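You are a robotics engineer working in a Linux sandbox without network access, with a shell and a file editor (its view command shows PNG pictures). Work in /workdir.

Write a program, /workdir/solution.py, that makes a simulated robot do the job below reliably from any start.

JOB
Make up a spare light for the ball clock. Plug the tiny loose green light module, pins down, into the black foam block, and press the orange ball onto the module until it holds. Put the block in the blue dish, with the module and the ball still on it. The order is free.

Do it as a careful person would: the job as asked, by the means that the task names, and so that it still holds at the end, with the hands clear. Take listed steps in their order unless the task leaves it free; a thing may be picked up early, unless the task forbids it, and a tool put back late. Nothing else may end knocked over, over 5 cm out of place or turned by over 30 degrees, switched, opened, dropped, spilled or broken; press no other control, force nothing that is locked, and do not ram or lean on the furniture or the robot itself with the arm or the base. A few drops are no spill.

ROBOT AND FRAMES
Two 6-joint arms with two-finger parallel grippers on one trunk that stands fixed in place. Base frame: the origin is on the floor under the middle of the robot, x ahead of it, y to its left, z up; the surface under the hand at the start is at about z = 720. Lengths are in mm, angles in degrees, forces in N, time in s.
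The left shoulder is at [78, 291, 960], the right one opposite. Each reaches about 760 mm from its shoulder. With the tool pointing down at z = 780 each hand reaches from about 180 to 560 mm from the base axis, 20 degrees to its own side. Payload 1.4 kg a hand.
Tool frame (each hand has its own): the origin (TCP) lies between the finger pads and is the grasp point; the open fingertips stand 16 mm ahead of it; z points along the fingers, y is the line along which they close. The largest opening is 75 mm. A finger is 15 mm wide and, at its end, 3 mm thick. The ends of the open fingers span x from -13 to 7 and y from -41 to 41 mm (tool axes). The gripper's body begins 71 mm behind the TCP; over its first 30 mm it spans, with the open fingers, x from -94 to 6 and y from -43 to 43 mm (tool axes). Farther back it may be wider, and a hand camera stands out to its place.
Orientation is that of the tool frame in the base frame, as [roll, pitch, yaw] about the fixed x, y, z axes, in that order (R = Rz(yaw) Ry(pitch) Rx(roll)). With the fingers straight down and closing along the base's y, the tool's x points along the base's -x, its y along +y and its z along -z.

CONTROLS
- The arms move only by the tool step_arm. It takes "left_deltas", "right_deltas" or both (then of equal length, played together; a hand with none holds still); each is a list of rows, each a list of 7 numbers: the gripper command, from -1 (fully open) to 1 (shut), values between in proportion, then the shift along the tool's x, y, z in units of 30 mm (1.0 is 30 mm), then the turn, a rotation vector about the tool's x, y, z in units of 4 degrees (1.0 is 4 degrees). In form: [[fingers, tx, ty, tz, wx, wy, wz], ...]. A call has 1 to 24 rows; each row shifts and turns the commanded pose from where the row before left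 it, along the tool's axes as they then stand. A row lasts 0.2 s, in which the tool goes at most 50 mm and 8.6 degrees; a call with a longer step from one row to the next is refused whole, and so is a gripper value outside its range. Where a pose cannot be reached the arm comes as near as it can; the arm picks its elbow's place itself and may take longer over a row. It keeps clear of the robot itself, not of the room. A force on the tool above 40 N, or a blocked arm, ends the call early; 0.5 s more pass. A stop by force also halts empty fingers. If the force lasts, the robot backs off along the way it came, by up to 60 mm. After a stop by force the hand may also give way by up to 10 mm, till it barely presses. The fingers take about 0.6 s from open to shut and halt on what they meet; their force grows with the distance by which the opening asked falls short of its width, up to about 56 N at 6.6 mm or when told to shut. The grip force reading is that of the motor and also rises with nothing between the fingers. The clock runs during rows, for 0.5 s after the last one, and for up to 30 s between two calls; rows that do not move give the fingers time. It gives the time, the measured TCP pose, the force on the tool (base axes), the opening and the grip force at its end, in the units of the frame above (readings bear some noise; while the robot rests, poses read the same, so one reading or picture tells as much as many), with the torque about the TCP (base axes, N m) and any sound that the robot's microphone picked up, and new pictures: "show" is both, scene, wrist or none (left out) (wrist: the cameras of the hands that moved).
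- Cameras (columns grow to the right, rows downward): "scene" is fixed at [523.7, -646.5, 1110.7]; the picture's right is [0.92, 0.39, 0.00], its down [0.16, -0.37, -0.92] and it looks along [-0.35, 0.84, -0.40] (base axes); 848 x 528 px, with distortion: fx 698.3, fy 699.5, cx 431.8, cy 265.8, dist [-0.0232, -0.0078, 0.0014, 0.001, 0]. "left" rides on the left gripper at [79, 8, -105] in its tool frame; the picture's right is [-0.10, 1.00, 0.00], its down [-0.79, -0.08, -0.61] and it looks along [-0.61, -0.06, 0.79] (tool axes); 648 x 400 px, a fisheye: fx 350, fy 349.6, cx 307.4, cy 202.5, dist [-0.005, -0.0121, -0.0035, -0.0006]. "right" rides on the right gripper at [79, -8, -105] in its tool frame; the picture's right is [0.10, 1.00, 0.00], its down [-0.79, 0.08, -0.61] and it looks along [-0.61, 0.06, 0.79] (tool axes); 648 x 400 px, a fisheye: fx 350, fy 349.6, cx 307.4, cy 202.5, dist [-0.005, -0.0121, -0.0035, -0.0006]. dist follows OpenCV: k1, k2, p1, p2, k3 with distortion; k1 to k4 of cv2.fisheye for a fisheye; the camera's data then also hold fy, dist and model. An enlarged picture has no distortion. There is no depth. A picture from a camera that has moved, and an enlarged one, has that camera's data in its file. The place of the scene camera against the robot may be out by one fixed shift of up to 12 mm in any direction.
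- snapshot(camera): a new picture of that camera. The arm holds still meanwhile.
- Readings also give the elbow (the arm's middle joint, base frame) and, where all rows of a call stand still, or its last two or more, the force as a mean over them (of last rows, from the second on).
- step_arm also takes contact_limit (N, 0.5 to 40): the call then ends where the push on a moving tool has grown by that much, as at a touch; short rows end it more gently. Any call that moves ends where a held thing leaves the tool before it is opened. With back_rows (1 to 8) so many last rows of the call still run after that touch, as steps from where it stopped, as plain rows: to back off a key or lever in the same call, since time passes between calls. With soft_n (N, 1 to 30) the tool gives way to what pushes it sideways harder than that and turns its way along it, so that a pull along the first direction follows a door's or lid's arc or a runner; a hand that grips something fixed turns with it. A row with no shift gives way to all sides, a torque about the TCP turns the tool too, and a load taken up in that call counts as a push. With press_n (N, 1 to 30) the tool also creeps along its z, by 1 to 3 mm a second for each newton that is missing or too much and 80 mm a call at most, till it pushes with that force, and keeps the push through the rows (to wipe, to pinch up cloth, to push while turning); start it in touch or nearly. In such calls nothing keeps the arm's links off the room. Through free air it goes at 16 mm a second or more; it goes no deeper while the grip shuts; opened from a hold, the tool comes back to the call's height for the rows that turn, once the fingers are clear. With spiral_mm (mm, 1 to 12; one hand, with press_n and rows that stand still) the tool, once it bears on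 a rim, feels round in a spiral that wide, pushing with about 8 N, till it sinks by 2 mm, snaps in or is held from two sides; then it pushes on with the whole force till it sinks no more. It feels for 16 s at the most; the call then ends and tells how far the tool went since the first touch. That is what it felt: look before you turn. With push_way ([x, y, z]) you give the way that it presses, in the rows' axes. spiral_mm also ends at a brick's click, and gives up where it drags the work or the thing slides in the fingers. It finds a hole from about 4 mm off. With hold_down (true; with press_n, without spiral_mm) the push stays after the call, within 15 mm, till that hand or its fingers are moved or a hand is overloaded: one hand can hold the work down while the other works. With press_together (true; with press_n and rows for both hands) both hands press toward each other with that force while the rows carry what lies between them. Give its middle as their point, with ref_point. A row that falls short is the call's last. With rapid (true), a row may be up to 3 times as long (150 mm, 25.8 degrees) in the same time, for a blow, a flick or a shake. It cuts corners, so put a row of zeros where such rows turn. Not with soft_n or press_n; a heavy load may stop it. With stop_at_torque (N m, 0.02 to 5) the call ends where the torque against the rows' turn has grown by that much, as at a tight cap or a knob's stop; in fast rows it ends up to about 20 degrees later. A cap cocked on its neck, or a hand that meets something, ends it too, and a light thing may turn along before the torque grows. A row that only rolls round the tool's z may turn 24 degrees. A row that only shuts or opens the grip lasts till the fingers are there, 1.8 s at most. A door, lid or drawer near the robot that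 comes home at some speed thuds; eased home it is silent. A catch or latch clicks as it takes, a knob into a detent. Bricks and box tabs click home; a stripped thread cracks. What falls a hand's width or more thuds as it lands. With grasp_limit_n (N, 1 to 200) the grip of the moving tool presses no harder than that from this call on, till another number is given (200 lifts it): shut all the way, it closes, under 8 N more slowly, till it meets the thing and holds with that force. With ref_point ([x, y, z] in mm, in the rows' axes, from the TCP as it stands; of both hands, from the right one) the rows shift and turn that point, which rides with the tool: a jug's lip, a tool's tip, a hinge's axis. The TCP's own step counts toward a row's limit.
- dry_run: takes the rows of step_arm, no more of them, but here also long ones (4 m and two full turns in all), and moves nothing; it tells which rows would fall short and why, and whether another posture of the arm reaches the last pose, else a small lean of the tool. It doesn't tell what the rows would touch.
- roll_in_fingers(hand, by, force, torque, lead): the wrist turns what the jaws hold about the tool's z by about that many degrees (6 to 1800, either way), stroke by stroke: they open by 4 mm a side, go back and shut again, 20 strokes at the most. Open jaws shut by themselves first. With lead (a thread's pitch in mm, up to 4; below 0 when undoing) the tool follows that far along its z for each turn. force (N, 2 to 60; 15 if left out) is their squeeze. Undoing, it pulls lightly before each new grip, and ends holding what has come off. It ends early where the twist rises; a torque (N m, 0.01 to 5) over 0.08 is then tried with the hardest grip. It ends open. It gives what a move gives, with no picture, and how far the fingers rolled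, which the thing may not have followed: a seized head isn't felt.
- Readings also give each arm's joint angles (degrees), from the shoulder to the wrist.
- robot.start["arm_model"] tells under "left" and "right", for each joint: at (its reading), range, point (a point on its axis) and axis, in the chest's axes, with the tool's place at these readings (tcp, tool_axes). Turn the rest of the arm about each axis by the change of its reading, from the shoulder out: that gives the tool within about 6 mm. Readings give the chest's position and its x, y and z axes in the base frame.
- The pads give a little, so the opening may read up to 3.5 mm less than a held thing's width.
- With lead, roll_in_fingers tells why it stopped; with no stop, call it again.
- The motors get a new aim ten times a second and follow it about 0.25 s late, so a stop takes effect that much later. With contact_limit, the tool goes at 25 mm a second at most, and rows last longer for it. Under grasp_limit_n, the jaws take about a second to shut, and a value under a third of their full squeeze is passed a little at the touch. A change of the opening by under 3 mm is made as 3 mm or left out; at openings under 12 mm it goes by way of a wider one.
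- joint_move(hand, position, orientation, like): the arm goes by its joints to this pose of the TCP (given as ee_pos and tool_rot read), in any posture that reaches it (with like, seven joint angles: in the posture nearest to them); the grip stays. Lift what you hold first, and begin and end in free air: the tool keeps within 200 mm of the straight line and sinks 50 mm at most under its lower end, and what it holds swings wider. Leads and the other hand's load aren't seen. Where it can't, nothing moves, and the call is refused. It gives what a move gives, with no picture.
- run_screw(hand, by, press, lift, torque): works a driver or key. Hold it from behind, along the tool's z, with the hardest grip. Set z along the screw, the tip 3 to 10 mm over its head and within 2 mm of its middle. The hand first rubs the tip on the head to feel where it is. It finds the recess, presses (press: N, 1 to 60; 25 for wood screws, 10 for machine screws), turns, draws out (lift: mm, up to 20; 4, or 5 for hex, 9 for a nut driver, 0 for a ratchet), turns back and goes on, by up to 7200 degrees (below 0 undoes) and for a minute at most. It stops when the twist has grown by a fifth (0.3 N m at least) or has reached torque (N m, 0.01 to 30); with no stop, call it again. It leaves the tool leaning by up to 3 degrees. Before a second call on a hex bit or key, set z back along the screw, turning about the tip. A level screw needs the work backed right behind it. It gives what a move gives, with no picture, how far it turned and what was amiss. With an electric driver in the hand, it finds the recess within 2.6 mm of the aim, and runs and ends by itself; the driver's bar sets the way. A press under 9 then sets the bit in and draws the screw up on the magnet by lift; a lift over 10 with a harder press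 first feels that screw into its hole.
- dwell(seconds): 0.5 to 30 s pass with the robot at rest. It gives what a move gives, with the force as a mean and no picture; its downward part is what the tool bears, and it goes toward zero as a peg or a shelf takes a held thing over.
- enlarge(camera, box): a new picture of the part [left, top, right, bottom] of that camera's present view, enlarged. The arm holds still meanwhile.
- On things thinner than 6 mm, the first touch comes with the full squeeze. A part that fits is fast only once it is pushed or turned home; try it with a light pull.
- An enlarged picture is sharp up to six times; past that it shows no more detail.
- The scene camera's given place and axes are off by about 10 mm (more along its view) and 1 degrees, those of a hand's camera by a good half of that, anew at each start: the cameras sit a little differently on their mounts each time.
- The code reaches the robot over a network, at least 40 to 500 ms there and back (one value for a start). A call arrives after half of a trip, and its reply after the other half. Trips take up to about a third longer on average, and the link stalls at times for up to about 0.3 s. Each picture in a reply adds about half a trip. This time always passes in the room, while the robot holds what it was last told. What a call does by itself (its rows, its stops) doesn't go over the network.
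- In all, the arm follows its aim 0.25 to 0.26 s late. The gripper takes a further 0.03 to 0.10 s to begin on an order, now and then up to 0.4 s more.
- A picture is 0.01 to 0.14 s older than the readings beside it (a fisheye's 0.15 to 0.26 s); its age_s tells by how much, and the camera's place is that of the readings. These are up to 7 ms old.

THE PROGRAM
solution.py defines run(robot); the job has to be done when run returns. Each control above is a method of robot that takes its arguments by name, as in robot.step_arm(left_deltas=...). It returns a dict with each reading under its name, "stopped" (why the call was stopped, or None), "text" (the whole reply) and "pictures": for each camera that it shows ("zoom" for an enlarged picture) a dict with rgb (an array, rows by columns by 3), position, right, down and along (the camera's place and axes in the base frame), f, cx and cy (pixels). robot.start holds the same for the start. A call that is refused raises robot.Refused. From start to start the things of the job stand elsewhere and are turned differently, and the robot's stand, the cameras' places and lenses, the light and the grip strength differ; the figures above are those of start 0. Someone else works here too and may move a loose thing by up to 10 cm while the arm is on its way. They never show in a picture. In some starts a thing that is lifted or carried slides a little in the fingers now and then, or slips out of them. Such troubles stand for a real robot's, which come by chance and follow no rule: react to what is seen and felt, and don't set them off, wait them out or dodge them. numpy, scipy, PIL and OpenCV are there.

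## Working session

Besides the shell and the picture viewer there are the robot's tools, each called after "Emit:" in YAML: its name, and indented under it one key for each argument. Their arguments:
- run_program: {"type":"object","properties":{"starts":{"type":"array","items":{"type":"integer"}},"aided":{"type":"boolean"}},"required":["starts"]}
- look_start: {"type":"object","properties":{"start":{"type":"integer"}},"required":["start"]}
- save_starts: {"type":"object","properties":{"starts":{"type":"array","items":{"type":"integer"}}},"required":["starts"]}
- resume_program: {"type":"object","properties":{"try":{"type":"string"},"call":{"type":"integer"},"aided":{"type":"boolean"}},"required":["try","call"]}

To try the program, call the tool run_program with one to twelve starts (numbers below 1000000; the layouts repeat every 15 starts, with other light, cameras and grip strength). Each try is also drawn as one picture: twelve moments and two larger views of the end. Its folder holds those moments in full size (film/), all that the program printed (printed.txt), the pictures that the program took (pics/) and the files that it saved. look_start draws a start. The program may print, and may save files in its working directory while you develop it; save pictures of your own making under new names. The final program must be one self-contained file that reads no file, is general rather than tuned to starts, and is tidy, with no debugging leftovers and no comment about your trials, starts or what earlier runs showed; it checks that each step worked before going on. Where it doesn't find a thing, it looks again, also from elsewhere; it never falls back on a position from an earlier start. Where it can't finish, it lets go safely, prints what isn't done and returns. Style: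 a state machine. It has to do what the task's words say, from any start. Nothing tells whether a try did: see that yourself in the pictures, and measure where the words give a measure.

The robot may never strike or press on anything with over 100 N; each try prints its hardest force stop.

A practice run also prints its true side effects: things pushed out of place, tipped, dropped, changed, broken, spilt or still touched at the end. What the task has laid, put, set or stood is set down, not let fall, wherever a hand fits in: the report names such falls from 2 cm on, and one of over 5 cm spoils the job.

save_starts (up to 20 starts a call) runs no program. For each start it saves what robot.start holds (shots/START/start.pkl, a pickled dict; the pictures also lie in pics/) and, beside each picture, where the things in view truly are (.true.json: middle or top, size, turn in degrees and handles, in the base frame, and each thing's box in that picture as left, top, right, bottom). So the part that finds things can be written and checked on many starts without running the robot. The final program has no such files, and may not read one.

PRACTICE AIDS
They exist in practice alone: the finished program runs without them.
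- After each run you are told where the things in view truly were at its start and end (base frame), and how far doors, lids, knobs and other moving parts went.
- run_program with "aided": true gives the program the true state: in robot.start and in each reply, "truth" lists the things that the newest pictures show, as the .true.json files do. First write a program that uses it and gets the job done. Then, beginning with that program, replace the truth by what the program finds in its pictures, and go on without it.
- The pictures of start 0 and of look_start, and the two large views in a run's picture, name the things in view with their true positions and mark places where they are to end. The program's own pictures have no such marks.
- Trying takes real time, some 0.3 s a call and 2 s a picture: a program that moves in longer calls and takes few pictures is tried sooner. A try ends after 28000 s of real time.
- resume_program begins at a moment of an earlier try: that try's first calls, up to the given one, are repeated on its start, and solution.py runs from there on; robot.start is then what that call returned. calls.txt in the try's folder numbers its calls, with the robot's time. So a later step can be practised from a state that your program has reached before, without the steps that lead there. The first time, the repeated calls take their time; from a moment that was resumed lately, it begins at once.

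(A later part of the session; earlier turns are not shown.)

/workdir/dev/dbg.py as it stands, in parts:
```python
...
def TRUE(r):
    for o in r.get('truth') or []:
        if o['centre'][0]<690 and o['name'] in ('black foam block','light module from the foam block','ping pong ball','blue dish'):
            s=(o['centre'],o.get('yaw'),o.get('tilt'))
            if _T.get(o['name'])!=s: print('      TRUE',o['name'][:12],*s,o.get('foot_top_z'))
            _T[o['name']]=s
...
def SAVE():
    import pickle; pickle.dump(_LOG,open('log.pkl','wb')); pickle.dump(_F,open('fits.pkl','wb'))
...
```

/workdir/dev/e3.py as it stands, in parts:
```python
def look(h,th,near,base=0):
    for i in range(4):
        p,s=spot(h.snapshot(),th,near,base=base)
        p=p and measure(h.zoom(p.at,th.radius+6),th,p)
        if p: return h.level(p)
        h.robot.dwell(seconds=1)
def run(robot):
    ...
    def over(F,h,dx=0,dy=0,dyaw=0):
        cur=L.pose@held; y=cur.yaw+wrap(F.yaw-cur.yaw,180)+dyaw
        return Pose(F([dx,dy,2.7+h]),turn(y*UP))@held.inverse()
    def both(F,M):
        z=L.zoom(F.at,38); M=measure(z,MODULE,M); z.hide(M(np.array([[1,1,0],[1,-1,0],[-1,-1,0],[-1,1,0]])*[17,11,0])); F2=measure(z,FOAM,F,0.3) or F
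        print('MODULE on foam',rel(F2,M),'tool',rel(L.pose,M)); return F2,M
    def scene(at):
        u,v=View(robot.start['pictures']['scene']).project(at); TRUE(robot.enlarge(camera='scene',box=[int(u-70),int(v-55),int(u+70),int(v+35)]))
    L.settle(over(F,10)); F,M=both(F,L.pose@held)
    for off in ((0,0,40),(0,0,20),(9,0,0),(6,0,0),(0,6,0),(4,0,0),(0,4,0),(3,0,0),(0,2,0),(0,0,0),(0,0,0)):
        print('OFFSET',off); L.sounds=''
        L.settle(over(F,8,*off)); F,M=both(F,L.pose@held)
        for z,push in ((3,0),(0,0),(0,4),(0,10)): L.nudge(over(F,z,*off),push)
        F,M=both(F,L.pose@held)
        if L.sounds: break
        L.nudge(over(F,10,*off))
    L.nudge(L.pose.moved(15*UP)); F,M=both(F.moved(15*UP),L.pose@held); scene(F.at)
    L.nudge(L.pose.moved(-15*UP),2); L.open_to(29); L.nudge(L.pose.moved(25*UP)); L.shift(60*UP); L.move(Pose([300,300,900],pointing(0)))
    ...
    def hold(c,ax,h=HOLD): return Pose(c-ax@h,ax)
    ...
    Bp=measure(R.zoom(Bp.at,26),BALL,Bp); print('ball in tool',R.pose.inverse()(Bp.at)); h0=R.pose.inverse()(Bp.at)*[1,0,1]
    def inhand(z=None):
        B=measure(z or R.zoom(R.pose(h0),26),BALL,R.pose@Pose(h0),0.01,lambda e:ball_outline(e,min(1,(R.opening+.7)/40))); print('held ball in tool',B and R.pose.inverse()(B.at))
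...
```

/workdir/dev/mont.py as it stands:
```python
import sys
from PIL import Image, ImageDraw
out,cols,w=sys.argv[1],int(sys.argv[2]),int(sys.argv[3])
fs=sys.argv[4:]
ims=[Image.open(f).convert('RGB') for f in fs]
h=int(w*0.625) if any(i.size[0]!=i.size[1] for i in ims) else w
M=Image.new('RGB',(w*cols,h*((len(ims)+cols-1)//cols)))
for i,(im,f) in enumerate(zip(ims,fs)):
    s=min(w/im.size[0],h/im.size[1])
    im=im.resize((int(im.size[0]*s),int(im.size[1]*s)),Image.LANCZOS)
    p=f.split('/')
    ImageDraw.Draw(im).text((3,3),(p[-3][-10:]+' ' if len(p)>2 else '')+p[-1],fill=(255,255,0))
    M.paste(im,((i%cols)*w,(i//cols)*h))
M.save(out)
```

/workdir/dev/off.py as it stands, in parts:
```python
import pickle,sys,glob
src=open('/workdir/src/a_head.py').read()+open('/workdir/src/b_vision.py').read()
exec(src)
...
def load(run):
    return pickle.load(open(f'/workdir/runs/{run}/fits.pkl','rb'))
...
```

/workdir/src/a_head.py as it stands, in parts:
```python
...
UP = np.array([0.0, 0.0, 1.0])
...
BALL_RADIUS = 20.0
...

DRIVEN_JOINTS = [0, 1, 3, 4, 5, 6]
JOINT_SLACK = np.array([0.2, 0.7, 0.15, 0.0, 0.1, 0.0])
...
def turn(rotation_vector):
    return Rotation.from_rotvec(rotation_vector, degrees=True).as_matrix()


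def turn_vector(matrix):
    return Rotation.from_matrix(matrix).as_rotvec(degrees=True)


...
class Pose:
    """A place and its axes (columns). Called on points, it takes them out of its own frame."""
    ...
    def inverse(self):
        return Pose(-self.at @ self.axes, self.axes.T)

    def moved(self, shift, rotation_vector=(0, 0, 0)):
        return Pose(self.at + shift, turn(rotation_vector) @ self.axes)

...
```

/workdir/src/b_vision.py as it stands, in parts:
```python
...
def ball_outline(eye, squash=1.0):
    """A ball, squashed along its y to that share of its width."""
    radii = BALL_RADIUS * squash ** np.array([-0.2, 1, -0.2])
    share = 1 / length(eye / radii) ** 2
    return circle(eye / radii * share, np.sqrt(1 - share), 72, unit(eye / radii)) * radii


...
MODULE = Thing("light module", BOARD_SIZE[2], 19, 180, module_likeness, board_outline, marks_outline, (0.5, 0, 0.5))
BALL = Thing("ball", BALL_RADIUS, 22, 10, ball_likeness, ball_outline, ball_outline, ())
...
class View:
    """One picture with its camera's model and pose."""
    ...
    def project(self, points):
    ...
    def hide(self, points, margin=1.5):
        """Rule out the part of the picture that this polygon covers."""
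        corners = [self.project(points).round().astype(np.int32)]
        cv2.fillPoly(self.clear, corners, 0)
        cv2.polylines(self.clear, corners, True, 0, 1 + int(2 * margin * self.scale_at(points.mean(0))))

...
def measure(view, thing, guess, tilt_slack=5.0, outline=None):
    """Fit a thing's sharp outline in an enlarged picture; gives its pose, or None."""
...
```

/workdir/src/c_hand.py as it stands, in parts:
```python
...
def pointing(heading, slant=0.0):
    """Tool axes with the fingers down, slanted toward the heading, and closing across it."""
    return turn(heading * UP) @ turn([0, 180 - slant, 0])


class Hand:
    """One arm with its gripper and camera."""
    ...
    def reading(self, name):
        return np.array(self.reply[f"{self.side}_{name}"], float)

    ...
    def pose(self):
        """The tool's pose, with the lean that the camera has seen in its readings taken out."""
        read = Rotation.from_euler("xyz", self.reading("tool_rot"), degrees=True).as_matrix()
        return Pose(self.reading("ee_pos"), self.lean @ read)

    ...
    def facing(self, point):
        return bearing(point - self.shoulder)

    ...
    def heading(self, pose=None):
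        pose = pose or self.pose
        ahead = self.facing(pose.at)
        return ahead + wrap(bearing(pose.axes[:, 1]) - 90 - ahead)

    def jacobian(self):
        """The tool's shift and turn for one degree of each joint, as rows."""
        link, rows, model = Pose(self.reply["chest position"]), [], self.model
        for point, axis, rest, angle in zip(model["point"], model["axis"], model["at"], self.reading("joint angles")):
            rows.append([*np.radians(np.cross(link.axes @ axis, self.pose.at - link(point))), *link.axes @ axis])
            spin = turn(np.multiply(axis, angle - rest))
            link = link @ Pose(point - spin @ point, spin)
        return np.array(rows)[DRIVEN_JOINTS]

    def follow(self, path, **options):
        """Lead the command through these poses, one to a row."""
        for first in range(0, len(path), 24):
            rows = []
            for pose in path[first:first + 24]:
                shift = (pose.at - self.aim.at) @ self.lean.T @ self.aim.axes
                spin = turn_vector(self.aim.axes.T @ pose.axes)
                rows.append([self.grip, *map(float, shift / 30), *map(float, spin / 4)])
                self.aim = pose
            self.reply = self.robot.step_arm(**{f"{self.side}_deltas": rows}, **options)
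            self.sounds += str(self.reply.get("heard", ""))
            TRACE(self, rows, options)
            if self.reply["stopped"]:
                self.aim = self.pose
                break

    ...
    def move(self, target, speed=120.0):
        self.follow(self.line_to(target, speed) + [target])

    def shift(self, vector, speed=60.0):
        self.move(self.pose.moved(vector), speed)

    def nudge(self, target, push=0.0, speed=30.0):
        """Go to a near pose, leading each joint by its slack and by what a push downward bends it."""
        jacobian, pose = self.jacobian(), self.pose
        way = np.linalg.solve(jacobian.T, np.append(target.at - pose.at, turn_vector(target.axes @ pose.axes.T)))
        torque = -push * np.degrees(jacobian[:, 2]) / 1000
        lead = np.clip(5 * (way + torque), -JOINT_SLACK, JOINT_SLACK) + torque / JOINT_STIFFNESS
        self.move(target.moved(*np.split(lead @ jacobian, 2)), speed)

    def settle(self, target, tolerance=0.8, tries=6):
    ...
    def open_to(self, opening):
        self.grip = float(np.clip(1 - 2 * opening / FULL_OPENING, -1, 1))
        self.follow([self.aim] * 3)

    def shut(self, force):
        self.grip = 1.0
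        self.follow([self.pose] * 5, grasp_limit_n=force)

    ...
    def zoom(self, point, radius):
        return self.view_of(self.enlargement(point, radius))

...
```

```bash
cd /workdir && python - <<'EOF'
s=open('src/b_vision.py').read()
s=s.replace("radii = BALL_RADIUS * squash ** np.array([-0.2, 1, -0.2])","radii = BALL_RADIUS * np.array([1, squash, 1])")
open('src/b_vision.py','w').write(s)
s=open('dev/e3.py').read()
s=s.replace("for off in ((0,0,40),(0,0,20),(9,0,0),(6,0,0),(0,6,0),","for off in ((8,0,0),(6,0,0),(0,5,0),")
a=s.index("    def inhand"); 
s=s[:a]+'''    def bo(e): return ball_outline(e,min(1,(R.opening+.6)/40))
    def inhand(z=None):
        B=measure(z or R.zoom(R.pose(h0),26),BALL,R.pose@Pose(h0),0.01,bo); print('held ball in tool',B and R.pose.inverse()(B.at))
        if B: h0[:]=R.pose.inverse()(B.at)
    R.shut(7); inhand()
    R.nudge(R.pose.moved(45*UP)); inhand()
    f=np.array(_T['black foam block'][0]); a=R.facing(f); ax=turn((a-R.heading())*UP)@R.pose.axes
    R.move(hold(f+turn(a*UP)@[25,0,0]+60*UP,ax,h0),80); M=look(R,MODULE,f,8); ax=R.lean@ax
    def pair(M):
        z=R.zoom(M.at+10*UP,38); inhand(z); B=R.pose@Pose(h0); z.hide(B(bo(B.inverse()(z.pose.at))[:,0]),0.5)
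        M=measure(z,MODULE,M,0.3) or M; print('BALL over module',(B.at-M.at)@turn(a*UP)); return M
    R.settle(hold(M.at+42*UP,ax,h0),1.5); M=pair(M)
    R.settle(hold(M.at+30*UP,ax,h0)); M=pair(M)
    for z in (27,25,23.5,22,21):
        R.settle(hold(M.at+z*UP,ax,h0),tries=3); M=pair(M)
    scene(M.at)
    R.sounds=''
    for push in (2,4,6,9,12,16,20,25):
        if push==6: R.shut(25); M=pair(M)
        R.nudge(hold(np.r_[M.at[:2],R.pose(h0)[2]],ax,h0),push); M=pair(M)
        if R.sounds: break
    scene(M.at)
    R.nudge(R.pose); M=pair(M); R.nudge(R.pose.moved(25*UP)); M=pair(M.moved(22*UP)); scene(M.at)
  finally: SAVE()
'''
open('dev/e3.py','w').write(s)
EOF
cat src/a_head.py dev/dbg.py src/b_vision.py src/c_hand.py dev/e3.py > solution.py
```

```text
(no output)
```

Emit:
run_program:
  starts: [0]
  aided: true

```text
start 0: the program ran to its end; ended at 232 s after 203 calls; force stops 0; side effects: ball spare is still touched; picture: runs/014_start0/film.png
truly, at the start (base frame, mm): black foam block middle [396.0, 63.0, 724.0], turned -21.0 degrees; light module from the foam block middle [271.0, 194.0, 724.0], turned 134.0 degrees; blue dish middle [351.0, -160.0, 731.0], turned -145.0 degrees; ping pong ball middle [480.0, -40.0, 740.0], turned -90.0 degrees; tester contact slider middle [497.0, 279.0, 745.0], slid to -0.0 (shut 0.0, open 12.0); cell tester middle [515.0, 310.0, 733.0], turned -90.0 degrees; green carrier board middle [545.0, -355.0, 757.0], turned -86.0 degrees; sleeve offcut middle [622.0, -240.0, 757.0], turned -98.0 degrees; offcut tin middle [635.0, -245.0, 761.0], turned -84.0 degrees; alkaline cell middle [468.0, 440.0, 729.0], turned -90.0 degrees; alkaline cell middle [488.0, 440.0, 729.0], turned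 -90.0 degrees; small cell tray middle [500.0, 440.0, 726.0], turned -90.0 degrees; rechargeable cell middle [508.0, 440.0, 729.0], turned -90.0 degrees; rechargeable cell middle [528.0, 440.0, 729.0], turned -90.0 degrees
truly, at the end (base frame, mm): black foam block middle [388.0, 62.0, 724.0], turned -22.0 degrees; light module from the foam block middle [388.0, 62.0, 732.0], turned 157.0 degrees; blue dish middle [351.0, -160.0, 731.0], turned -145.0 degrees; ping pong ball middle [391.0, 69.0, 773.0], turned -74.0 degrees; tester contact slider middle [497.0, 279.0, 745.0], slid to -0.0 (shut 0.0, open 12.0); cell tester middle [515.0, 310.0, 733.0], turned -90.0 degrees; alkaline cell middle [468.0, 440.0, 729.0], turned -90.0 degrees; alkaline cell middle [488.0, 440.0, 729.0], turned -90.0 degrees; small cell tray middle [500.0, 440.0, 726.0], turned -90.0 degrees; rechargeable cell middle [508.0, 440.0, 729.0], turned -90.0 degrees; rechargeable cell middle [528.0, 440.0, 729.0], turned -90.0 degrees; yellow jumper wire middle [701.0, -6.0, 749.0]; blue jumper wire middle [702.0, -9.0, 753.0]; white jumper wire middle [705.0, -13.0, 756.0]; teal jumper wire middle [714.0, -2.0, 755.0]; teal front enable wire hour plug middle [725.0, -31.0, 740.0], turned -104.0 degrees
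truly, parts that move: tester contact slider slides from 0 (shut) to 12 (open) mm: -0 at the start, -0 to -0 on the way, -0 at the end
 n4 at[383.8  81.1 756.8] lead[-20.3 -25.8 -45.1] F[-1.2 -0.9 15. ] w38.9 g22.3   
      TRUE ping pong ba [393.0, 70.0, 751.0] -73.0 17 [724.0, 778.0]
   fit73 ball sup 1.00 at [386.1  83.5 752.5] yaw -132.0 tilt 174.0
held ball in tool [-2.8 -0.   4.6]
   fit74 light module sup 0.98 at [383.5  80.6 731.5] yaw 156.5 tilt 0.3
BALL over module [ 3.9 -0.  20.9]
 r t218.9 n5 at[383.2  82.8 754.3] lead[-27.1 -31.9 -61.5] F[ 1.6  1.4 18.3] w38.8 g21.3   
      TRUE ping pong ba [394.0, 70.0, 751.0] -72.0 18 [724.0, 778.0]
   fit75 ball sup 1.00 at [385.5  85.2 751.2] yaw -131.8 tilt 174.5
held ball in tool [-3.1 -0.   3.4]
   fit76 light module sup 1.00 at [380.9  81.5 731.1] yaw 156.8 tilt 0.2
BALL over module [ 5.9 -0.9 20.1]
 r t221.2 n5 at[381.6  82.6 752. ] lead[-33.7 -36.7 -76.2] F[ 2.9  1.5 21.5] w38.8 g21.2   
   fit77 ball sup 1.00 at [383.9  85.  749.8] yaw -131.7 tilt 174.8
held ball in tool [-3.1  0.   2.5]
   fit78 light module sup 1.00 at [379.   81.6 729.7] yaw 156.8 tilt 0.2
BALL over module [ 5.8 -1.3 20.1]
 r t223.4 n5 at[379.3  81.7 741.7] lead[-39.7 -43.7 -85.6] F[ 1.2 -1.7 26. ] w37.9 g22.1   {'heard': 'snap'}
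      TRUE light module [391.0, 64.0, 732.0] 158.0 0 [728.0, 736.0]
      TRUE ping pong ba [393.0, 70.0, 753.0] -74.0 16 [726.0, 779.0]
   fit79 ball sup 0.82 at [381.7  84.5 749.3] yaw -131.7 tilt 176.1
held ball in tool [-4.2 -0.1 -7.3]
   fit80 light module sup 1.00 at [379.6  78.7 727.7] yaw 156.4 tilt 0.3
BALL over module [ 5.7  2.3 21.6]
      TRUE ping pong ba [392.0, 70.0, 753.0] -74.0 16 [726.0, 779.0]
 r t228.7 n19 at[383.2  82.4 749.6] lead[-3.9 -0.7 -7.9] F[2.2 1.  1.6] w37.7 g21.7   
      TRUE black foam b [390.0, 64.0, 724.0] -22.0 0 [720.0, 728.0]
      TRUE light module [390.0, 64.0, 732.0] 158.0 0 [728.0, 736.0]
   fit81 ball sup 0.62 at [389.9  90.8 747.5] yaw -131.9 tilt 175.7
held ball in tool [-10.5   0.7   2.8]
   fit82 light module sup 0.94 at [383.   79.6 735.2] yaw 156.0 tilt 0.3
BALL over module [12.9  2.4 12.3]
 r t231.5 n8 at[383.3  81.1 770.7] lead[ 2.1  3.9 10.4] F[-0.6 -0.1 -1.6] w37.7 g21.9   
      TRUE black foam b [388.0, 62.0, 724.0] -22.0 0 [720.0, 728.0]
      TRUE light module [388.0, 62.0, 732.0] 157.0 0 [728.0, 736.0]
      TRUE ping pong ba [391.0, 69.0, 773.0] -74.0 17 [746.0, 800.0]
   fit83 ball sup 0.84 at [385.6  83.8 778.5] yaw -131.9 tilt 176.2
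held ball in tool [-4.  -0.2 -7.6]
   fit84 light module sup 0.29 at [383.5  83.3 749.6] yaw 157.6 tilt 0.3
BALL over module [ 4.9  0.9 21.4]
```

```bash
cd /workdir && grep -n -E "OFFSET|MODULE|snap|ball in tool|BALL" runs/014_start0/printed.txt | cut -c1-110 | head -70
```

```text
50:MODULE on foam [1.29, 3.62, 12.4] rot [ 0.1 -0.3 -0.3] tool [-1.37, 0.03, 13.22] rot [180.    0.1   0.3]
51:OFFSET (8, 0, 0)
65:MODULE on foam [9.18, -0.01, 9.67] rot [ 0.  -0.8 -0.1] tool [-1.39, 0.02, 13.28] rot [180.    0.1   0.4]
75:MODULE on foam [8.25, -0.01, 2.92] rot [ 0.3 -0.7  0. ] tool [-1.35, 0.03, 13.15] rot [-179.7   -0.2   -0.8
79:OFFSET (6, 0, 0)
92:MODULE on foam [6.27, 0.31, 8.56] rot [ 0.4 -0.7 -0.2] tool [-1.38, 0.02, 13.23] rot [-179.7   -0.2   -0.9]
102:MODULE on foam [7.87, -0.36, 3.14] rot [ 0.1 -1.   0. ] tool [-1.38, 0.01, 13.22] rot [-179.6   -0.3   -1.
106:OFFSET (0, 5, 0)
120:MODULE on foam [-0.86, 3.63, 8.96] rot [ 0.6 -0.4 -0.1] tool [-1.36, 0.02, 13.23] rot [-179.5   -0.4   -1.
130:MODULE on foam [1.18, 4.32, 3.16] rot [ 0.2 -1.  -0.2] tool [-1.33, 0.06, 13.03] rot [-179.6   -0.4   -0.8
134:OFFSET (4, 0, 0)
147:MODULE on foam [5.29, 1.61, 8.58] rot [ 0.5 -1.  -0.5] tool [-1.36, 0.05, 13.09] rot [-179.5   -0.5   -0.9
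157:MODULE on foam [6.05, 0.86, 3.29] rot [ 0.2 -1.2 -0.4] tool [-1.32, 0.05, 13.04] rot [-179.6   -0.5   -0.9
161:OFFSET (0, 4, 0)
166:MODULE on foam [-0.9, 1.94, 10.78] rot [ 0.5 -0.4 -0.2] tool [-1.35, 0.03, 13.11] rot [-179.5   -0.5   -1.
175:MODULE on foam [0.3, 5.56, 3.2] rot [ 0.1 -1.1 -0.4] tool [-1.36, 0.01, 13.11] rot [-179.8   -0.6   -0.5]
179:OFFSET (3, 0, 0)
184:MODULE on foam [3.57, 0.94, 7.69] rot [ 0.2 -1.4 -0.4] tool [-1.39, 0.02, 13.11] rot [-179.7   -0.6   -0.7
194:MODULE on foam [5.71, -0.2, 3.24] rot [ 0.  -1.3 -0.2] tool [-1.34, 0.05, 12.97] rot [-179.7   -0.6   -0.9
197:OFFSET (0, 2, 0)
209:MODULE on foam [-0.19, 0.31, 9.62] rot [ 0.3 -0.6 -0.3] tool [-1.34, 0.02, 13.03] rot [-179.7   -0.6   -0.
219:MODULE on foam [2.47, 0.87, 3.2] rot [-0.1 -1.1 -0.1] tool [-1.35, 0.03, 13.03] rot [-179.7   -0.5   -1. ]
222:OFFSET (0, 0, 0)
229:MODULE on foam [1.03, 1.11, 8.97] rot [ 0.2 -1.  -0.4] tool [-1.38, 0.02, 13.12] rot [-179.7   -0.5   -1. 
236: l t136.8 n4 at[386.   60.6 743.1] lead[-11.3   9.4 -25.9] F[-3.2  1.7 10.1] w19.2 g12.9   {'heard': 'snap
239:MODULE on foam [2.01, 0.09, 3.21] rot [-0.2 -1.2 -0.1] tool [-1.37, 0.03, 13.07] rot [-179.7   -0.4   -1.1
245:MODULE on foam [2.52, -0.32, 14.16] rot [ 0.1 -1.2 -0.3] tool [-1.35, 0.05, 12.99] rot [-179.7   -0.5   -1
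268:ball in tool [-4.1 -0.1  5.8]
270:ball in tool [-5.7 -0.5  3.7]
272:ball in tool [-3.  -0.2  7.3]
274:ball in tool [-1.3 -1.2  8.1]
278:held ball in tool [-3.3  0.   6.3]
282:held ball in tool [-3.6  0.1  6.5]
289:held ball in tool [-9.5  0.7 17.3]
291:BALL over module [ 6.5  0.4 30.6]
302:held ball in tool [-8.3  1.7 14.3]
304:BALL over module [-0.7  1.1 35.5]
312:held ball in tool [-3.3  0.   6.1]
314:BALL over module [-5.4 -1.2 35.5]
322:held ball in tool [-2.9  0.   5.7]
324:BALL over module [-0.5 -0.9 26. ]
331:held ball in tool [-2.9  0.   5.8]
333:BALL over module [ 0.1 -0.3 23.7]
337:held ball in tool [-2.8 -0.   5.7]
339:BALL over module [-0.5 -0.3 22.3]
345:held ball in tool [-2.9  0.   5.7]
347:BALL over module [ 0.3  0.2 22.2]
350:held ball in tool [-2.9  0.1  5.6]
352:BALL over module [ 0.3  0.2 22.1]
355:held ball in tool [-2.9  0.1  5.6]
357:BALL over module [ 0.4  0.2 22.1]
360:held ball in tool [-2.9  0.1  5.6]
362:BALL over module [ 0.3  0.2 22.2]
365:held ball in tool [-2.9  0.1  5.7]
367:BALL over module [ 2.9  0.9 18.7]
370:held ball in tool [-2.9  0.1  5.6]
372:BALL over module [ 0.3  0.1 22.1]
376:held ball in tool [-2.8 -0.   4.6]
378:BALL over module [ 3.9 -0.  20.9]
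382:held ball in tool [-3.1 -0.   3.4]
384:BALL over module [ 5.9 -0.9 20.1]
387:held ball in tool [-3.1  0.   2.5]
389:BALL over module [ 5.8 -1.3 20.1]
390: r t223.4 n5 at[379.3  81.7 741.7] lead[-39.7 -43.7 -85.6] F[ 1.2 -1.7 26. ] w37.9 g22.1   {'heard': 'snap
394:held ball in tool [-4.2 -0.1 -7.3]
396:BALL over module [ 5.7  2.3 21.6]
402:held ball in tool [-10.5   0.7   2.8]
404:BALL over module [12.9  2.4 12.3]
410:held ball in tool [-4.  -0.2 -7.6]
412:BALL over module [ 4.9  0.9 21.4]
```

```bash
cd /workdir && sed -n '229,256p;331,378p' runs/014_start0/printed.txt | grep -v -E "fit|held ball" | cut -c1-120 | sed 's/      TRUE//'; cd runs/014_start0; grep -E "fit(4[5-9]|5[0-2]) " printed.txt; python ../../dev/mont.py ../../dev/a.png 3 500 fit_049.jpg fit_051.jpg fit_066.jpg
```

```text
MODULE on foam [1.03, 1.11, 8.97] rot [ 0.2 -1.  -0.4] tool [-1.38, 0.02, 13.12] rot [-179.7   -0.5   -1. ]
 l t133.0 n4 at[387.4  60.9 747.9] lead[-1.1  2.3 -4.6] F[ 0.6 -1.3  0.6] w19.2 g12.7   
 light module [392.0, 65.0, 735.0] 159.0 0 [731.0, 739.0]
 l t134.0 n2 at[386.   60.  745.7] lead[ 0.2 -0.2 -4.4] F[-1.7  1.7  1.2] w19.2 g12.7   
 light module [391.0, 66.0, 733.0] 159.0 0 [729.0, 737.0]
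 l t135.4 n4 at[386.7  61.6 744.3] lead[ -4.7   5.  -13.2] F[-2.8  0.2  6. ] w19.2 g12.7   
 light module [391.0, 66.0, 732.0] 159.0 0 [728.0, 736.0]
 l t136.8 n4 at[386.   60.6 743.1] lead[-11.3   9.4 -25.9] F[-3.2  1.7 10.1] w19.2 g12.9   {'heard': 'snap'}
MODULE on foam [2.01, 0.09, 3.21] rot [-0.2 -1.2 -0.1] tool [-1.37, 0.03, 13.07] rot [-179.7   -0.4   -1.1]
 l t140.0 n10 at[386.4  61.8 757.3] lead[ 2.6 -3.2  5.9] F[ 4.  -2.6 -1.7] w19.2 g12.5   {'heard': 'pop'}
 black foam b [392.0, 66.0, 724.0] -21.0 0 [720.0, 728.0]
 light module [390.0, 67.0, 743.0] 159.0 0 [739.0, 747.0]
MODULE on foam [2.52, -0.32, 14.16] rot [ 0.1 -1.2 -0.3] tool [-1.35, 0.05, 12.99] rot [-179.7   -0.5   -1.1]
 l t142.8 n7 at[385.9  62.1 744.4] lead[ -4.    3.6 -11.9] F[-2.9  1.2  5.4] w19.2 g13.1   
 light module [390.0, 67.0, 732.0] 159.0 0 [728.0, 736.0]
 l t144.1 n3 at[386.6  62.9 744.3] lead[ -4.7   2.8 -11.8] F[ 0.8 -2.   5.5] w29.2 g0.0   
 black foam b [391.0, 63.0, 724.0] -21.0 0 [720.0, 728.0]
 light module [390.0, 65.0, 732.0] 159.0 0 [728.0, 736.0]
 l t146.5 n9 at[385.2  63.7 767.9] lead[ 4.4 -2.8  6.5] F[ 0.8 -1.1 -3.1] w29.2 g0.1   
 black foam b [391.0, 64.0, 724.0] -21.0 0 [720.0, 728.0]
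 light module [389.0, 66.0, 732.0] 159.0 0 [728.0, 736.0]
 l t148.3 n6 at[382.2  66.8 820.6] lead[ 3.  -3.1  7.3] F[ 0.4  0.1 -2. ] w29.2 g0.0   
 l t151.3 n12 at[301.1 299.8 899.6] lead[-1.1  0.2  0.4] F[ 2.2 -0.4  0.7] w29.2 g0.0   
 r t152.7 n3 at[ 299.9 -300.5  900.2] lead[ 0.1  0.5 -0.2] F[ 2.2 -0.1  0.1] w75.0 g0.0   
BALL over module [ 0.1 -0.3 23.7]
 r t200.6 n2 at[380.6  78.3 763. ] lead[-0.7  1.3  1.4] F[-1.6 -4.7  1. ] w38.9 g10.7   
 ping pong ba [389.0, 66.0, 753.0] -74.0 1 [733.0, 773.0]
BALL over module [-0.5 -0.3 22.3]
 r t202.3 n2 at[381.   78.6 763.1] lead[-1.5  0.6 -1.3] F[4.1 3.9 0.9] w38.9 g10.3   
 ping pong ba [389.0, 66.0, 753.0] -74.0 0 [733.0, 773.0]
 r t203.5 n3 at[380.9  79.  762.6] lead[-3.5 -1.6 -7.8] F[1.8 0.1 1.7] w38.9 g10.5   
 ping pong ba [389.0, 66.0, 753.0] -74.0 1 [733.0, 773.0]
BALL over module [ 0.3  0.2 22.2]
 r t205.5 n3 at[381.5  78.  762.1] lead[ -4.5  -5.6 -13. ] F[0.1 1.2 3.8] w38.9 g10.8   
BALL over module [ 0.3  0.2 22.1]
 r t207.4 n3 at[381.5  77.8 761.6] lead[ -6.6  -9.4 -20.1] F[-1.4 -0.8  4.8] w38.9 g10.6   
BALL over module [ 0.4  0.2 22.1]
 r t209.7 n5 at[382.   77.9 762.9] lead[-0.5 -0.1 -1.3] F[1.5 2.2 0.4] w38.8 g20.9 {'grasp_limit_n': 25}  
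BALL over module [ 0.3  0.2 22.2]
 r t212.4 n7 at[381.6  77.6 761. ] lead[ -8.7 -12.3 -25.8] F[3.3 3.8 7.1] w38.8 g21.2   
BALL over module [ 2.9  0.9 18.7]
 r t214.5 n4 at[381.5  76.9 760.4] lead[-13.5 -19.6 -37.6] F[0.2 1.8 9.9] w38.8 g20.5   
BALL over module [ 0.3  0.1 22.1]
 r t216.6 n4 at[383.8  81.1 756.8] lead[-20.3 -25.8 -45.1] F[-1.2 -0.9 15. ] w38.9 g22.3   
 ping pong ba [393.0, 70.0, 751.0] -73.0 17 [724.0, 778.0]
BALL over module [ 3.9 -0.  20.9]
   fit45 ball sup 1.00 at [479.5 -30.  742.8] yaw -6.0 tilt 5.6
   fit46 ball sup 1.00 at [478.4 -28.2 742.8] yaw -148.2 tilt 170.4
   fit47 ball sup 0.94 at [478.2 -28.  784.7] yaw -148.1 tilt 171.0
   fit48 light module sup 1.00 at [386.   85.1 735. ] yaw 156.8 tilt 4.0
   fit49 ball sup 0.68 at [387.7  85.6 766.6] yaw -132.0 tilt 174.9
   fit50 light module sup 0.96 at [383.6  80.5 736. ] yaw 156.7 tilt 0.0
   fit51 ball sup 0.79 at [383.3  79.3 770.2] yaw -132.2 tilt 174.8
   fit52 light module sup 1.00 at [384.5  79.1 734.7] yaw 156.4 tilt 0.0
```

View /workdir/dev/a.png

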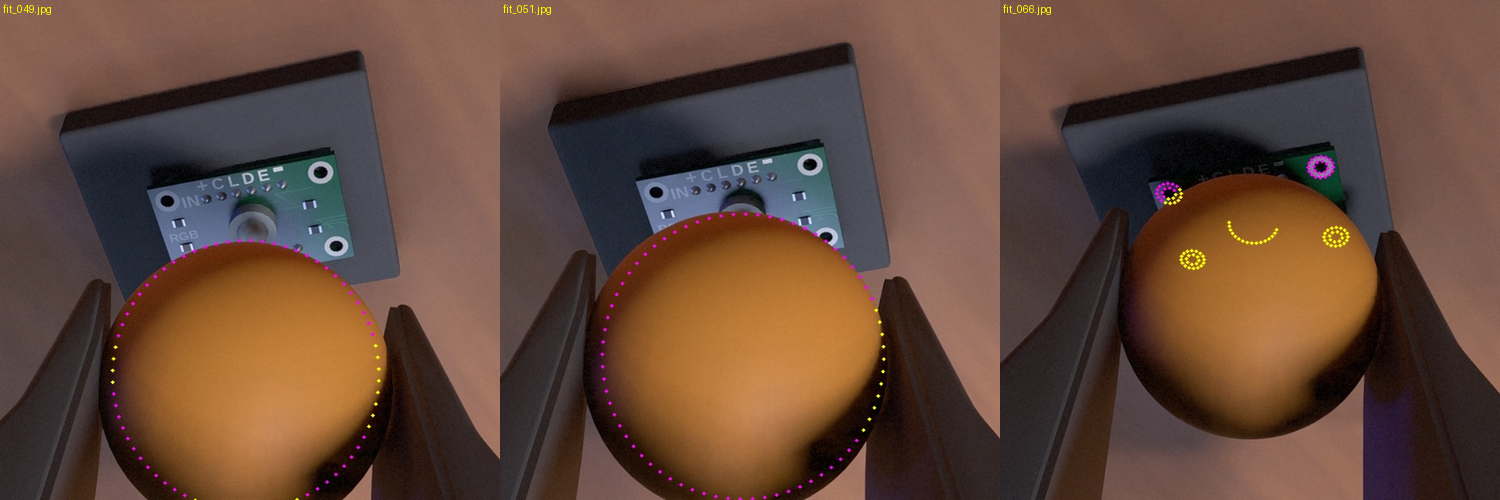

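```bash
cd /workdir && grep -o "heard.*" runs/014_start0/printed.txt; python - <<'EOF'
s=open('dev/e3.py').read()
a=s.index("    for off in ((8"); b=s.index("    # ball")
s=s[:a]+'''    for z in (6,3,1,0,-1,-1,-1):
        L.settle(over(F,z),tries=3); F,M=both(F,L.pose@held)
        if L.sounds: break
    L.nudge(L.pose,3); L.open_to(34); L.nudge(L.pose.moved(25*UP)); L.shift(60*UP); L.move(Pose([300,300,900],pointing(0)))
'''+s[b:]
s=s.replace("; ax=R.lean@ax","; ax0=ax; ax=R.lean@ax").replace("R.zoom(M.at+10*UP,38)","R.zoom((M.at+R.pose(h0))/2,42)")
a=s.index("    for z in (27,25")
s=s[:a]+'''    R.settle(hold(M.at+30*UP,ax,h0)); M=pair(M); R.follow([R.aim])
    import pickle; pickle.dump(dict(eye=(R.eye.at,R.eye.axes),aim=(R.aim.at,R.aim.axes),lean=R.lean,h0=h0,M=(M.at,M.axes),ax=ax,start=robot.start),open('state.pkl','wb'))
  finally: SAVE()
'''
open('dev/e3.py','w').write(s)
EOF
cat src/a_head.py dev/dbg.py src/b_vision.py src/c_hand.py dev/e3.py > solution.py
```

```text
heard': 'snap'}
heard': 'pop'}
heard': 'snap'}
```

Emit:
run_program:
  starts: [0]
  aided: true

```text
start 0: the program ran to its end; ended at 102 s after 92 calls; force stops 0; side effects: ball spare is still touched; picture: runs/015_start0/film.png
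truly, at the start (base frame, mm): black foam block middle [396.0, 63.0, 724.0], turned -21.0 degrees; light module from the foam block middle [271.0, 194.0, 724.0], turned 134.0 degrees; blue dish middle [351.0, -160.0, 731.0], turned -145.0 degrees; ping pong ball middle [480.0, -40.0, 740.0], turned -90.0 degrees; tester contact slider middle [497.0, 279.0, 745.0], slid to -0.0 (shut 0.0, open 12.0); cell tester middle [515.0, 310.0, 733.0], turned -90.0 degrees; green carrier board middle [545.0, -355.0, 757.0], turned -86.0 degrees; sleeve offcut middle [622.0, -240.0, 757.0], turned -98.0 degrees; offcut tin middle [635.0, -245.0, 761.0], turned -84.0 degrees; alkaline cell middle [468.0, 440.0, 729.0], turned -90.0 degrees; alkaline cell middle [488.0, 440.0, 729.0], turned -90.0 degrees; small cell tray middle [500.0, 440.0, 726.0], turned -90.0 degrees; rechargeable cell middle [508.0, 440.0, 729.0], turned -90.0 degrees; rechargeable cell middle [528.0, 440.0, 729.0], turned -90.0 degrees
truly, at the end (base frame, mm): black foam block middle [394.0, 60.0, 724.0], turned -21.0 degrees; light module from the foam block middle [394.0, 60.0, 732.0], turned 159.0 degrees; blue dish middle [351.0, -160.0, 731.0], turned -145.0 degrees; ping pong ball middle [393.0, 60.0, 761.0], turned -75.0 degrees; tester contact slider middle [497.0, 279.0, 745.0], slid to -0.0 (shut 0.0, open 12.0); cell tester middle [515.0, 310.0, 733.0], turned -90.0 degrees; alkaline cell middle [468.0, 440.0, 729.0], turned -90.0 degrees; alkaline cell middle [488.0, 440.0, 729.0], turned -90.0 degrees; small cell tray middle [500.0, 440.0, 726.0], turned -90.0 degrees; rechargeable cell middle [508.0, 440.0, 729.0], turned -90.0 degrees; yellow jumper wire middle [701.0, -6.0, 749.0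]; blue jumper wire middle [702.0, -9.0, 753.0]; rechargeable cell middle [528.0, 440.0, 729.0], turned -90.0 degrees; white jumper wire middle [705.0, -13.0, 756.0]; teal jumper wire middle [714.0, -2.0, 755.0]; yellow front clock wire hour plug middle [725.0, -33.0, 740.0], turned -104.0 degrees
truly, parts that move: tester contact slider slides from 0 (shut) to 12 (open) mm: -0 at the start, -0 to -0 on the way, -0 at the end
t 4.0
 r t87.6 n5 at[385.7  71.9 782.5] lead[1.  3.3 7.9] F[ 1.8  1.7 -2.1] w39.3 g8.1   
      TRUE ping pong ba [393.0, 59.0, 771.0] -75.0 1 [750.0, 791.0]
 r t88.6 n2 at[386.   71.5 782.8] lead[2.3 3.  8.2] F[-0.2 -0.3 -1.7] w39.3 g7.8   
 r t89.6 n2 at[388.8  76.7 788.4] lead[-0.5  0.6  4.5] F[ 4.8  4.2 -0.3] w39.3 g8.1   
      TRUE ping pong ba [396.0, 64.0, 776.0] -75.0 0 [756.0, 796.0]
 r t90.6 n2 at[387.7  73.1 786.3] lead[ 1.2 -0.   4.4] F[ 0.7  1.  -0.3] w39.3 g7.9   
      TRUE ping pong ba [394.0, 61.0, 774.0] -75.0 1 [754.0, 795.0]
   fit23 ball sup 0.98 at [389.8  75.2 778.9] yaw -132.7 tilt 174.2
held ball in tool [-2.2  0.1  7.7]
   fit24 light module sup 0.86 at [389.5  74.1 735.9] yaw 157.3 tilt 0.0
BALL over module [ 1.   0.5 42.9]
 r t92.9 n6 at[386.5  71.  773.2] lead[-0.3 -1.7 -6.3] F[-4.5 -3.8  1.8] w39.3 g7.6   
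      TRUE ping pong ba [393.0, 60.0, 762.0] -75.0 1 [742.0, 782.0]
 r t94.2 n4 at[386.5  72.9 776.4] lead[0.9 1.4 1.7] F[-1.9 -3.2 -0.7] w39.3 g7.4   
      TRUE ping pong ba [393.0, 61.0, 765.0] -75.0 1 [744.0, 785.0]
 r t95.4 n3 at[388.7  72.9 775.1] lead[-0.2 -2.3 -2.9] F[0.2 2.4 0.5] w39.3 g7.6   
      TRUE ping pong ba [395.0, 62.0, 764.0] -75.0 1 [744.0, 784.0]
 r t96.4 n2 at[386.3  72.8 772.3] lead[0.8 0.8 3.9] F[ 7.4  8.  -2.1] w39.3 g8.2   
      TRUE ping pong ba [393.0, 60.0, 760.0] -75.0 1 [740.0, 780.0]
 r t97.4 n2 at[386.9  70.6 771.6] lead[3.  1.2 5.9] F[-0.2 -0.1 -1.9] w39.3 g7.7   
      TRUE ping pong ba [392.0, 59.0, 760.0] -75.0 1 [740.0, 780.0]
 r t98.3 n2 at[387.6  74.8 776.5] lead[ 0.6 -0.3 -0.1] F[-2.5 -3.1  0.2] w39.3 g7.6   
      TRUE ping pong ba [395.0, 62.0, 765.0] -75.0 0 [745.0, 785.0]
   fit25 ball sup 1.00 at [389.7  76.9 769. ] yaw -132.6 tilt 173.8
held ball in tool [-2.2  0.   7.8]
   fit26 light module sup 0.99 at [388.5  75.1 735.4] yaw 157.5 tilt 0.0
BALL over module [ 2.2  0.3 33.6]
 r t100.0 n2 at[387.1  74.7 776.6] lead[ 0.4 -0.7  1.6] F[-3.  -4.3  0.4] w39.3 g7.7   
      TRUE ping pong ba [395.0, 62.0, 765.0] -75.0 1 [745.0, 785.0]
 r t101.0 n2 at[387.   72.7 773.2] lead[ 1.6 -0.4  3.9] F[ 3.   3.9 -0.5] w39.3 g7.8   
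      TRUE ping pong ba [393.0, 60.0, 761.0] -75.0 1 [741.0, 781.0]
   fit27 ball sup 0.96 at [388.8  74.5 766. ] yaw -132.7 tilt 174.1
held ball in tool [-1.8  0.   7.4]
   fit28 light module sup 0.96 at [389.5  74.6 736.1] yaw 157.3 tilt 0.0
BALL over module [-0.5  0.5 29.9]
 r t102.5 n1 at[387.   72.6 773.2] lead[ 1.6 -0.3  3.9] F[ 4.1  3.5 -0.8] w39.3 g7.5
```

```bash
cd /workdir && grep -n -E "MODULE|heard" runs/015_start0/printed.txt | cut -c1-130; tail -2 runs/015_start0/calls.txt
```

```text
52:MODULE on foam [1.27, 3.1, 12.94] rot [-0.  -0.3 -0.1] tool [0.81, 0.04, 13.62] rot [-179.8   -0.4    0.1]
57:MODULE on foam [0.6, -0.02, 9.74] rot [ 0.  -0.5  0. ] tool [0.88, 0.03, 13.52] rot [-179.7   -0.5    0.2]
64:MODULE on foam [0.37, 0.06, 6.08] rot [-0.1 -0.9  0. ] tool [0.8, 0.02, 13.68] rot [-179.8   -0.4    0.1]
71:MODULE on foam [-0.15, -0.31, 4.25] rot [ 0.  -0.9  0.1] tool [0.82, 0.02, 13.63] rot [-179.7   -0.4    0.2]
72: l t45.9 n3 at[392.5  57.1 746. ] lead[-1.4 -0.4 -4.4] F[-1.7  1.1  1.3] w19.4 g12.6   {'heard': 'snap'}
83:MODULE on foam [0.05, -0.01, 3.25] rot [ 0.  -0.9  0.2] tool [0.88, 0.05, 13.49] rot [-179.7   -0.4    0.1]
91 101.0 s enlarge
92 102.5 s step_arm
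```

```bash
cd /workdir && cat > dev/e5h.py <<'EOF'
def setup(robot):
    global R,M,h0,ax,a
    import pickle; S=pickle.load(open('/workdir/runs/015_start0/state.pkl','rb'))
    now=robot.start; robot.start=S['start']; R=Hand(robot,'right'); R.reply=now
    R.eye=Pose(*S['eye']); R.aim=Pose(*S['aim']); R.lean=S['lean']; R.grip=1.0; h0=S['h0']; M=Pose(*S['M']); ax=S['ax']; a=R.facing(M.at)
def bo(e): return ball_outline(e,min(1,(R.opening+.6)/40))
def hold(c): return Pose(c-ax@h0,ax)
def pair():
    global M
    z=R.zoom((M.at+R.pose(h0))/2,40); B=measure(z,BALL,R.pose@Pose(h0),0.01,bo)
    if B: h0[:]=R.pose.inverse()(B.at)
    B=R.pose@Pose(h0); z.hide(B(bo(B.inverse()(z.pose.at))[:,0]),0.5)
    M=measure(z,MODULE,M,0.3) or M; print('BALL over module',(B.at-M.at)@turn(a*UP),'in tool',h0,'M',R.reading('moment'))
def scene():
    u,v=View(R.robot.start['pictures']['scene']).project(M.at); TRUE(R.robot.enlarge(camera='scene',box=[int(u-70),int(v-55),int(u+70),int(v+35)]))
_D=DEBUG
def DEBUG(*a):
    import io,contextlib
    with contextlib.redirect_stdout(io.StringIO()): _D(*a)
EOF
cat > dev/e5.py <<'EOF'
def run(robot):
    setup(robot)
    R.shut(25)
    for n in (3,8,12,16,20,25):
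        R.follow([R.aim]*12,press_n=n,push_way=[float(x) for x in -UP@R.pose.axes]); pair()
        if n==3: print(R.reply['text'][-600:])
        if R.sounds: break
    scene()
EOF
cat src/a_head.py dev/dbg.py src/b_vision.py src/c_hand.py dev/e5h.py dev/e5.py > solution.py
```

```text
(no output)
```

Emit:
resume_program:
  try: "015_start0"
  call: 92
  aided: true

```text
start 0: the program ran to its end; ended at 124 s after 14 calls; force stops 1, the hardest at 40 N; side effects: ball spare is still touched; picture: runs/016_start0/film.png
truly, at the start (base frame, mm): black foam block middle [396.0, 63.0, 724.0], turned -21.0 degrees; light module from the foam block middle [271.0, 194.0, 724.0], turned 134.0 degrees; blue dish middle [351.0, -160.0, 731.0], turned -145.0 degrees; ping pong ball middle [480.0, -40.0, 740.0], turned -90.0 degrees; tester contact slider middle [497.0, 279.0, 745.0], slid to -0.0 (shut 0.0, open 12.0); cell tester middle [515.0, 310.0, 733.0], turned -90.0 degrees; green carrier board middle [545.0, -355.0, 757.0], turned -86.0 degrees; sleeve offcut middle [622.0, -240.0, 757.0], turned -98.0 degrees; offcut tin middle [635.0, -245.0, 761.0], turned -84.0 degrees; alkaline cell middle [468.0, 440.0, 729.0], turned -90.0 degrees; alkaline cell middle [488.0, 440.0, 729.0], turned -90.0 degrees; small cell tray middle [500.0, 440.0, 726.0], turned -90.0 degrees; rechargeable cell middle [508.0, 440.0, 729.0], turned -90.0 degrees; rechargeable cell middle [528.0, 440.0, 729.0], turned -90.0 degrees
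truly, at the end (base frame, mm): black foam block middle [392.0, 47.0, 724.0], turned -21.0 degrees; light module from the foam block middle [392.0, 47.0, 732.0], turned 160.0 degrees; blue dish middle [351.0, -160.0, 731.0], turned -145.0 degrees; ping pong ball middle [426.0, 98.0, 740.0], turned -34.0 degrees; tester contact slider middle [497.0, 279.0, 745.0], slid to -0.0 (shut 0.0, open 12.0); cell tester middle [515.0, 310.0, 733.0], turned -90.0 degrees; alkaline cell middle [468.0, 440.0, 729.0], turned -90.0 degrees; alkaline cell middle [488.0, 440.0, 729.0], turned -90.0 degrees; yellow jumper wire middle [701.0, -6.0, 749.0]; blue jumper wire middle [702.0, -9.0, 753.0]; white jumper wire middle [705.0, -13.0, 756.0]; small cell tray middle [500.0, 440.0, 726.0], turned -90.0 degrees; rechargeable cell middle [508.0, 440.0, 729.0], turned -90.0 degrees; teal jumper wire middle [714.0, -2.0, 755.0]; rechargeable cell middle [528.0, 440.0, 729.0], turned -90.0 degrees; teal front enable wire minutes plug middle [737.0, 16.0, 740.0], turned -104.0 degrees
truly, parts that move: tester contact slider slides from 0 (shut) to 12 (open) mm: -0 at the start, -0 to -0 on the way, -0 at the end
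1]
right joints allow a turn about the tool's z of: [120.0, -120.0]
chest position: [-0.1, -0.1, 960.0]
chest axes: [[1.0, 0.0, 0.0001], [0.0, 1.0, 0.0], [-0.0001, 0.0, 1.0]]
 r t110.8 n12 at[392.7  81.1 763.2] lead[-5.7 -8.6  9.9] F[-1.9 -3.2  8.4] w38.8 g22.1 {'press_n': 8, 'push_way': [0.11218025607275339, 0.022841015816400585, 0.9934253259022174]}  
      TRUE black foam b [396.0, 62.0, 723.0] -21.0 0 [719.0, 727.0]
      TRUE light module [396.0, 62.0, 731.0] 159.0 0 [727.0, 735.0]
      TRUE ping pong ba [400.0, 68.0, 754.0] -74.0 11 [729.0, 779.0]
BALL over module [ 6.9  0.1 23.8] in tool [-1.5 -0.   6.4] M [-0.2  0.1  0.1]
 r t114.4 n12 at[398.3  87.6 757.5] lead[-11.3 -15.1  15.6] F[-3.9 -5.6 12.2] w38.8 g21.8 {'press_n': 12, 'push_way': [0.12950011088091573, 0.022844696910465753, 0.9913162165045518]}  
      TRUE black foam b [397.0, 64.0, 723.0] -21.0 0 [719.0, 728.0]
      TRUE light module [397.0, 64.0, 731.0] 159.0 1 [727.0, 736.0]
      TRUE ping pong ba [407.0, 75.0, 750.0] -69.0 34 [718.0, 782.0]
BALL over module [14.1 -0.1 19.7] in tool [-1.8 -0.   5.3] M [-0.2  0.1  0. ]
 r t118.1 n12 at[412.7 105.4 744.5] lead[-25.7 -32.9  28.6] F[-1.8 -3.1 13.3] w38.8 g21.6 {'press_n': 16, 'push_way': [0.15885051393245586, 0.02112942309496486, 0.9870765227190185]}  
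      TRUE black foam b [392.0, 47.0, 724.0] -21.0 0 [720.0, 728.0]
      TRUE light module [392.0, 47.0, 732.0] 160.0 0 [728.0, 736.0]
      TRUE ping pong ba [422.0, 93.0, 740.0] -41.0 91 [712.0, 767.0]
BALL over module [37.3  1.  10.1] in tool [-2.5  0.   2.2] M [-0.1  0.1  0. ]
 r t121.7 n12 at[414.8 108.5 742.7] lead[-27.8 -36.   30.4] F[-0.6 -0.7 20. ] w38.8 g22.3 {'press_n': 20, 'push_way': [0.2391894031179722, 0.019492147007854444, 0.9707772585104644]}  
      TRUE ping pong ba [424.0, 96.0, 740.0] -36.0 99 [709.0, 770.0]
BALL over module [40.9  1.5  9. ] in tool [-2.6  0.   1.6] M [-0.2  0.2  0. ]
 r t123.6 n12 at[418.3 110.7 745.5] lead[-31.3 -38.2  27.6] F[1.4 1.7 1.5] w38.4 g20.7 {'press_n': 25, 'push_way': [0.24934084998532313, 0.01781565003053319, 0.9682519006656207]} stopped in row 3 (right hand): the force on the tool passed its limit at 40 N (the readings are from after the stop); the commanded pose is now the measured one {'stops so far': '1, the hardest at 40 N'}
      TRUE ping pong ba [425.0, 98.0, 740.0] -34.0 104 [708.0, 772.0]
BALL over module [44.5  0.3 14.4] in tool [-2.9 -0.  -1. ] M [0. 0. 0.]
      TRUE ping pong ba [426.0, 98.0, 740.0] -34.0 104 [708.0, 772.0]
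```

```bash
cd /workdir && python - <<'EOF'
s=open('src/c_hand.py').read()
a=s.index('    def jacobian'); b=s.index('    def follow')
s=s[:a]+'''    def bent(self, change):
        """The tool's shift and turn when the joints turn by so much from where they are."""
        model, tools = self.model, []
        for angles in self.reading("joint angles") + np.outer([0, 1], np.insert(change, IDLE_JOINT, 0)):
            link = Pose([0, 0, 0])
            for point, axis, angle in zip(model["point"], model["axis"], angles - model["at"]):
                spin = turn(np.multiply(axis, angle))
                link = link @ Pose(point - spin @ point, spin)
            tools.append(link @ Pose(model["tcp"]))
        return np.append(tools[1].at - tools[0].at, self.lean @ turn_vector(tools[1].axes @ tools[0].axes.T))

    def jacobian(self):
        return np.array([self.bent(change) for change in np.eye(6) / 100]) * 100

'''+s[b:]
s=s.replace("np.split(lead @ jacobian, 2)","np.split(self.bent(way + lead) - self.bent(way), 2)")
open('src/c_hand.py','w').write(s)
s=open('src/a_head.py').read()
s=s.replace('DRIVEN_JOINTS = [0, 1, 3, 4, 5, 6]','IDLE_JOINT = 2')
open('src/a_head.py','w').write(s)
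EOF
cat > dev/e5.py <<'EOF'
def run(robot):
    setup(robot)
    R.shut(30)
    for z in (27,25,23,21.5):
        R.settle(hold(M.at+z*UP),tries=2); pair()
    for n in (2,5,8,10,12,14,16,18,21,24):
        R.nudge(R.pose,n); pair()
        if R.sounds: break
    scene()
EOF
cat src/a_head.py dev/dbg.py src/b_vision.py src/c_hand.py dev/e5h.py dev/e5.py > solution.py
```

```text
(no output)
```

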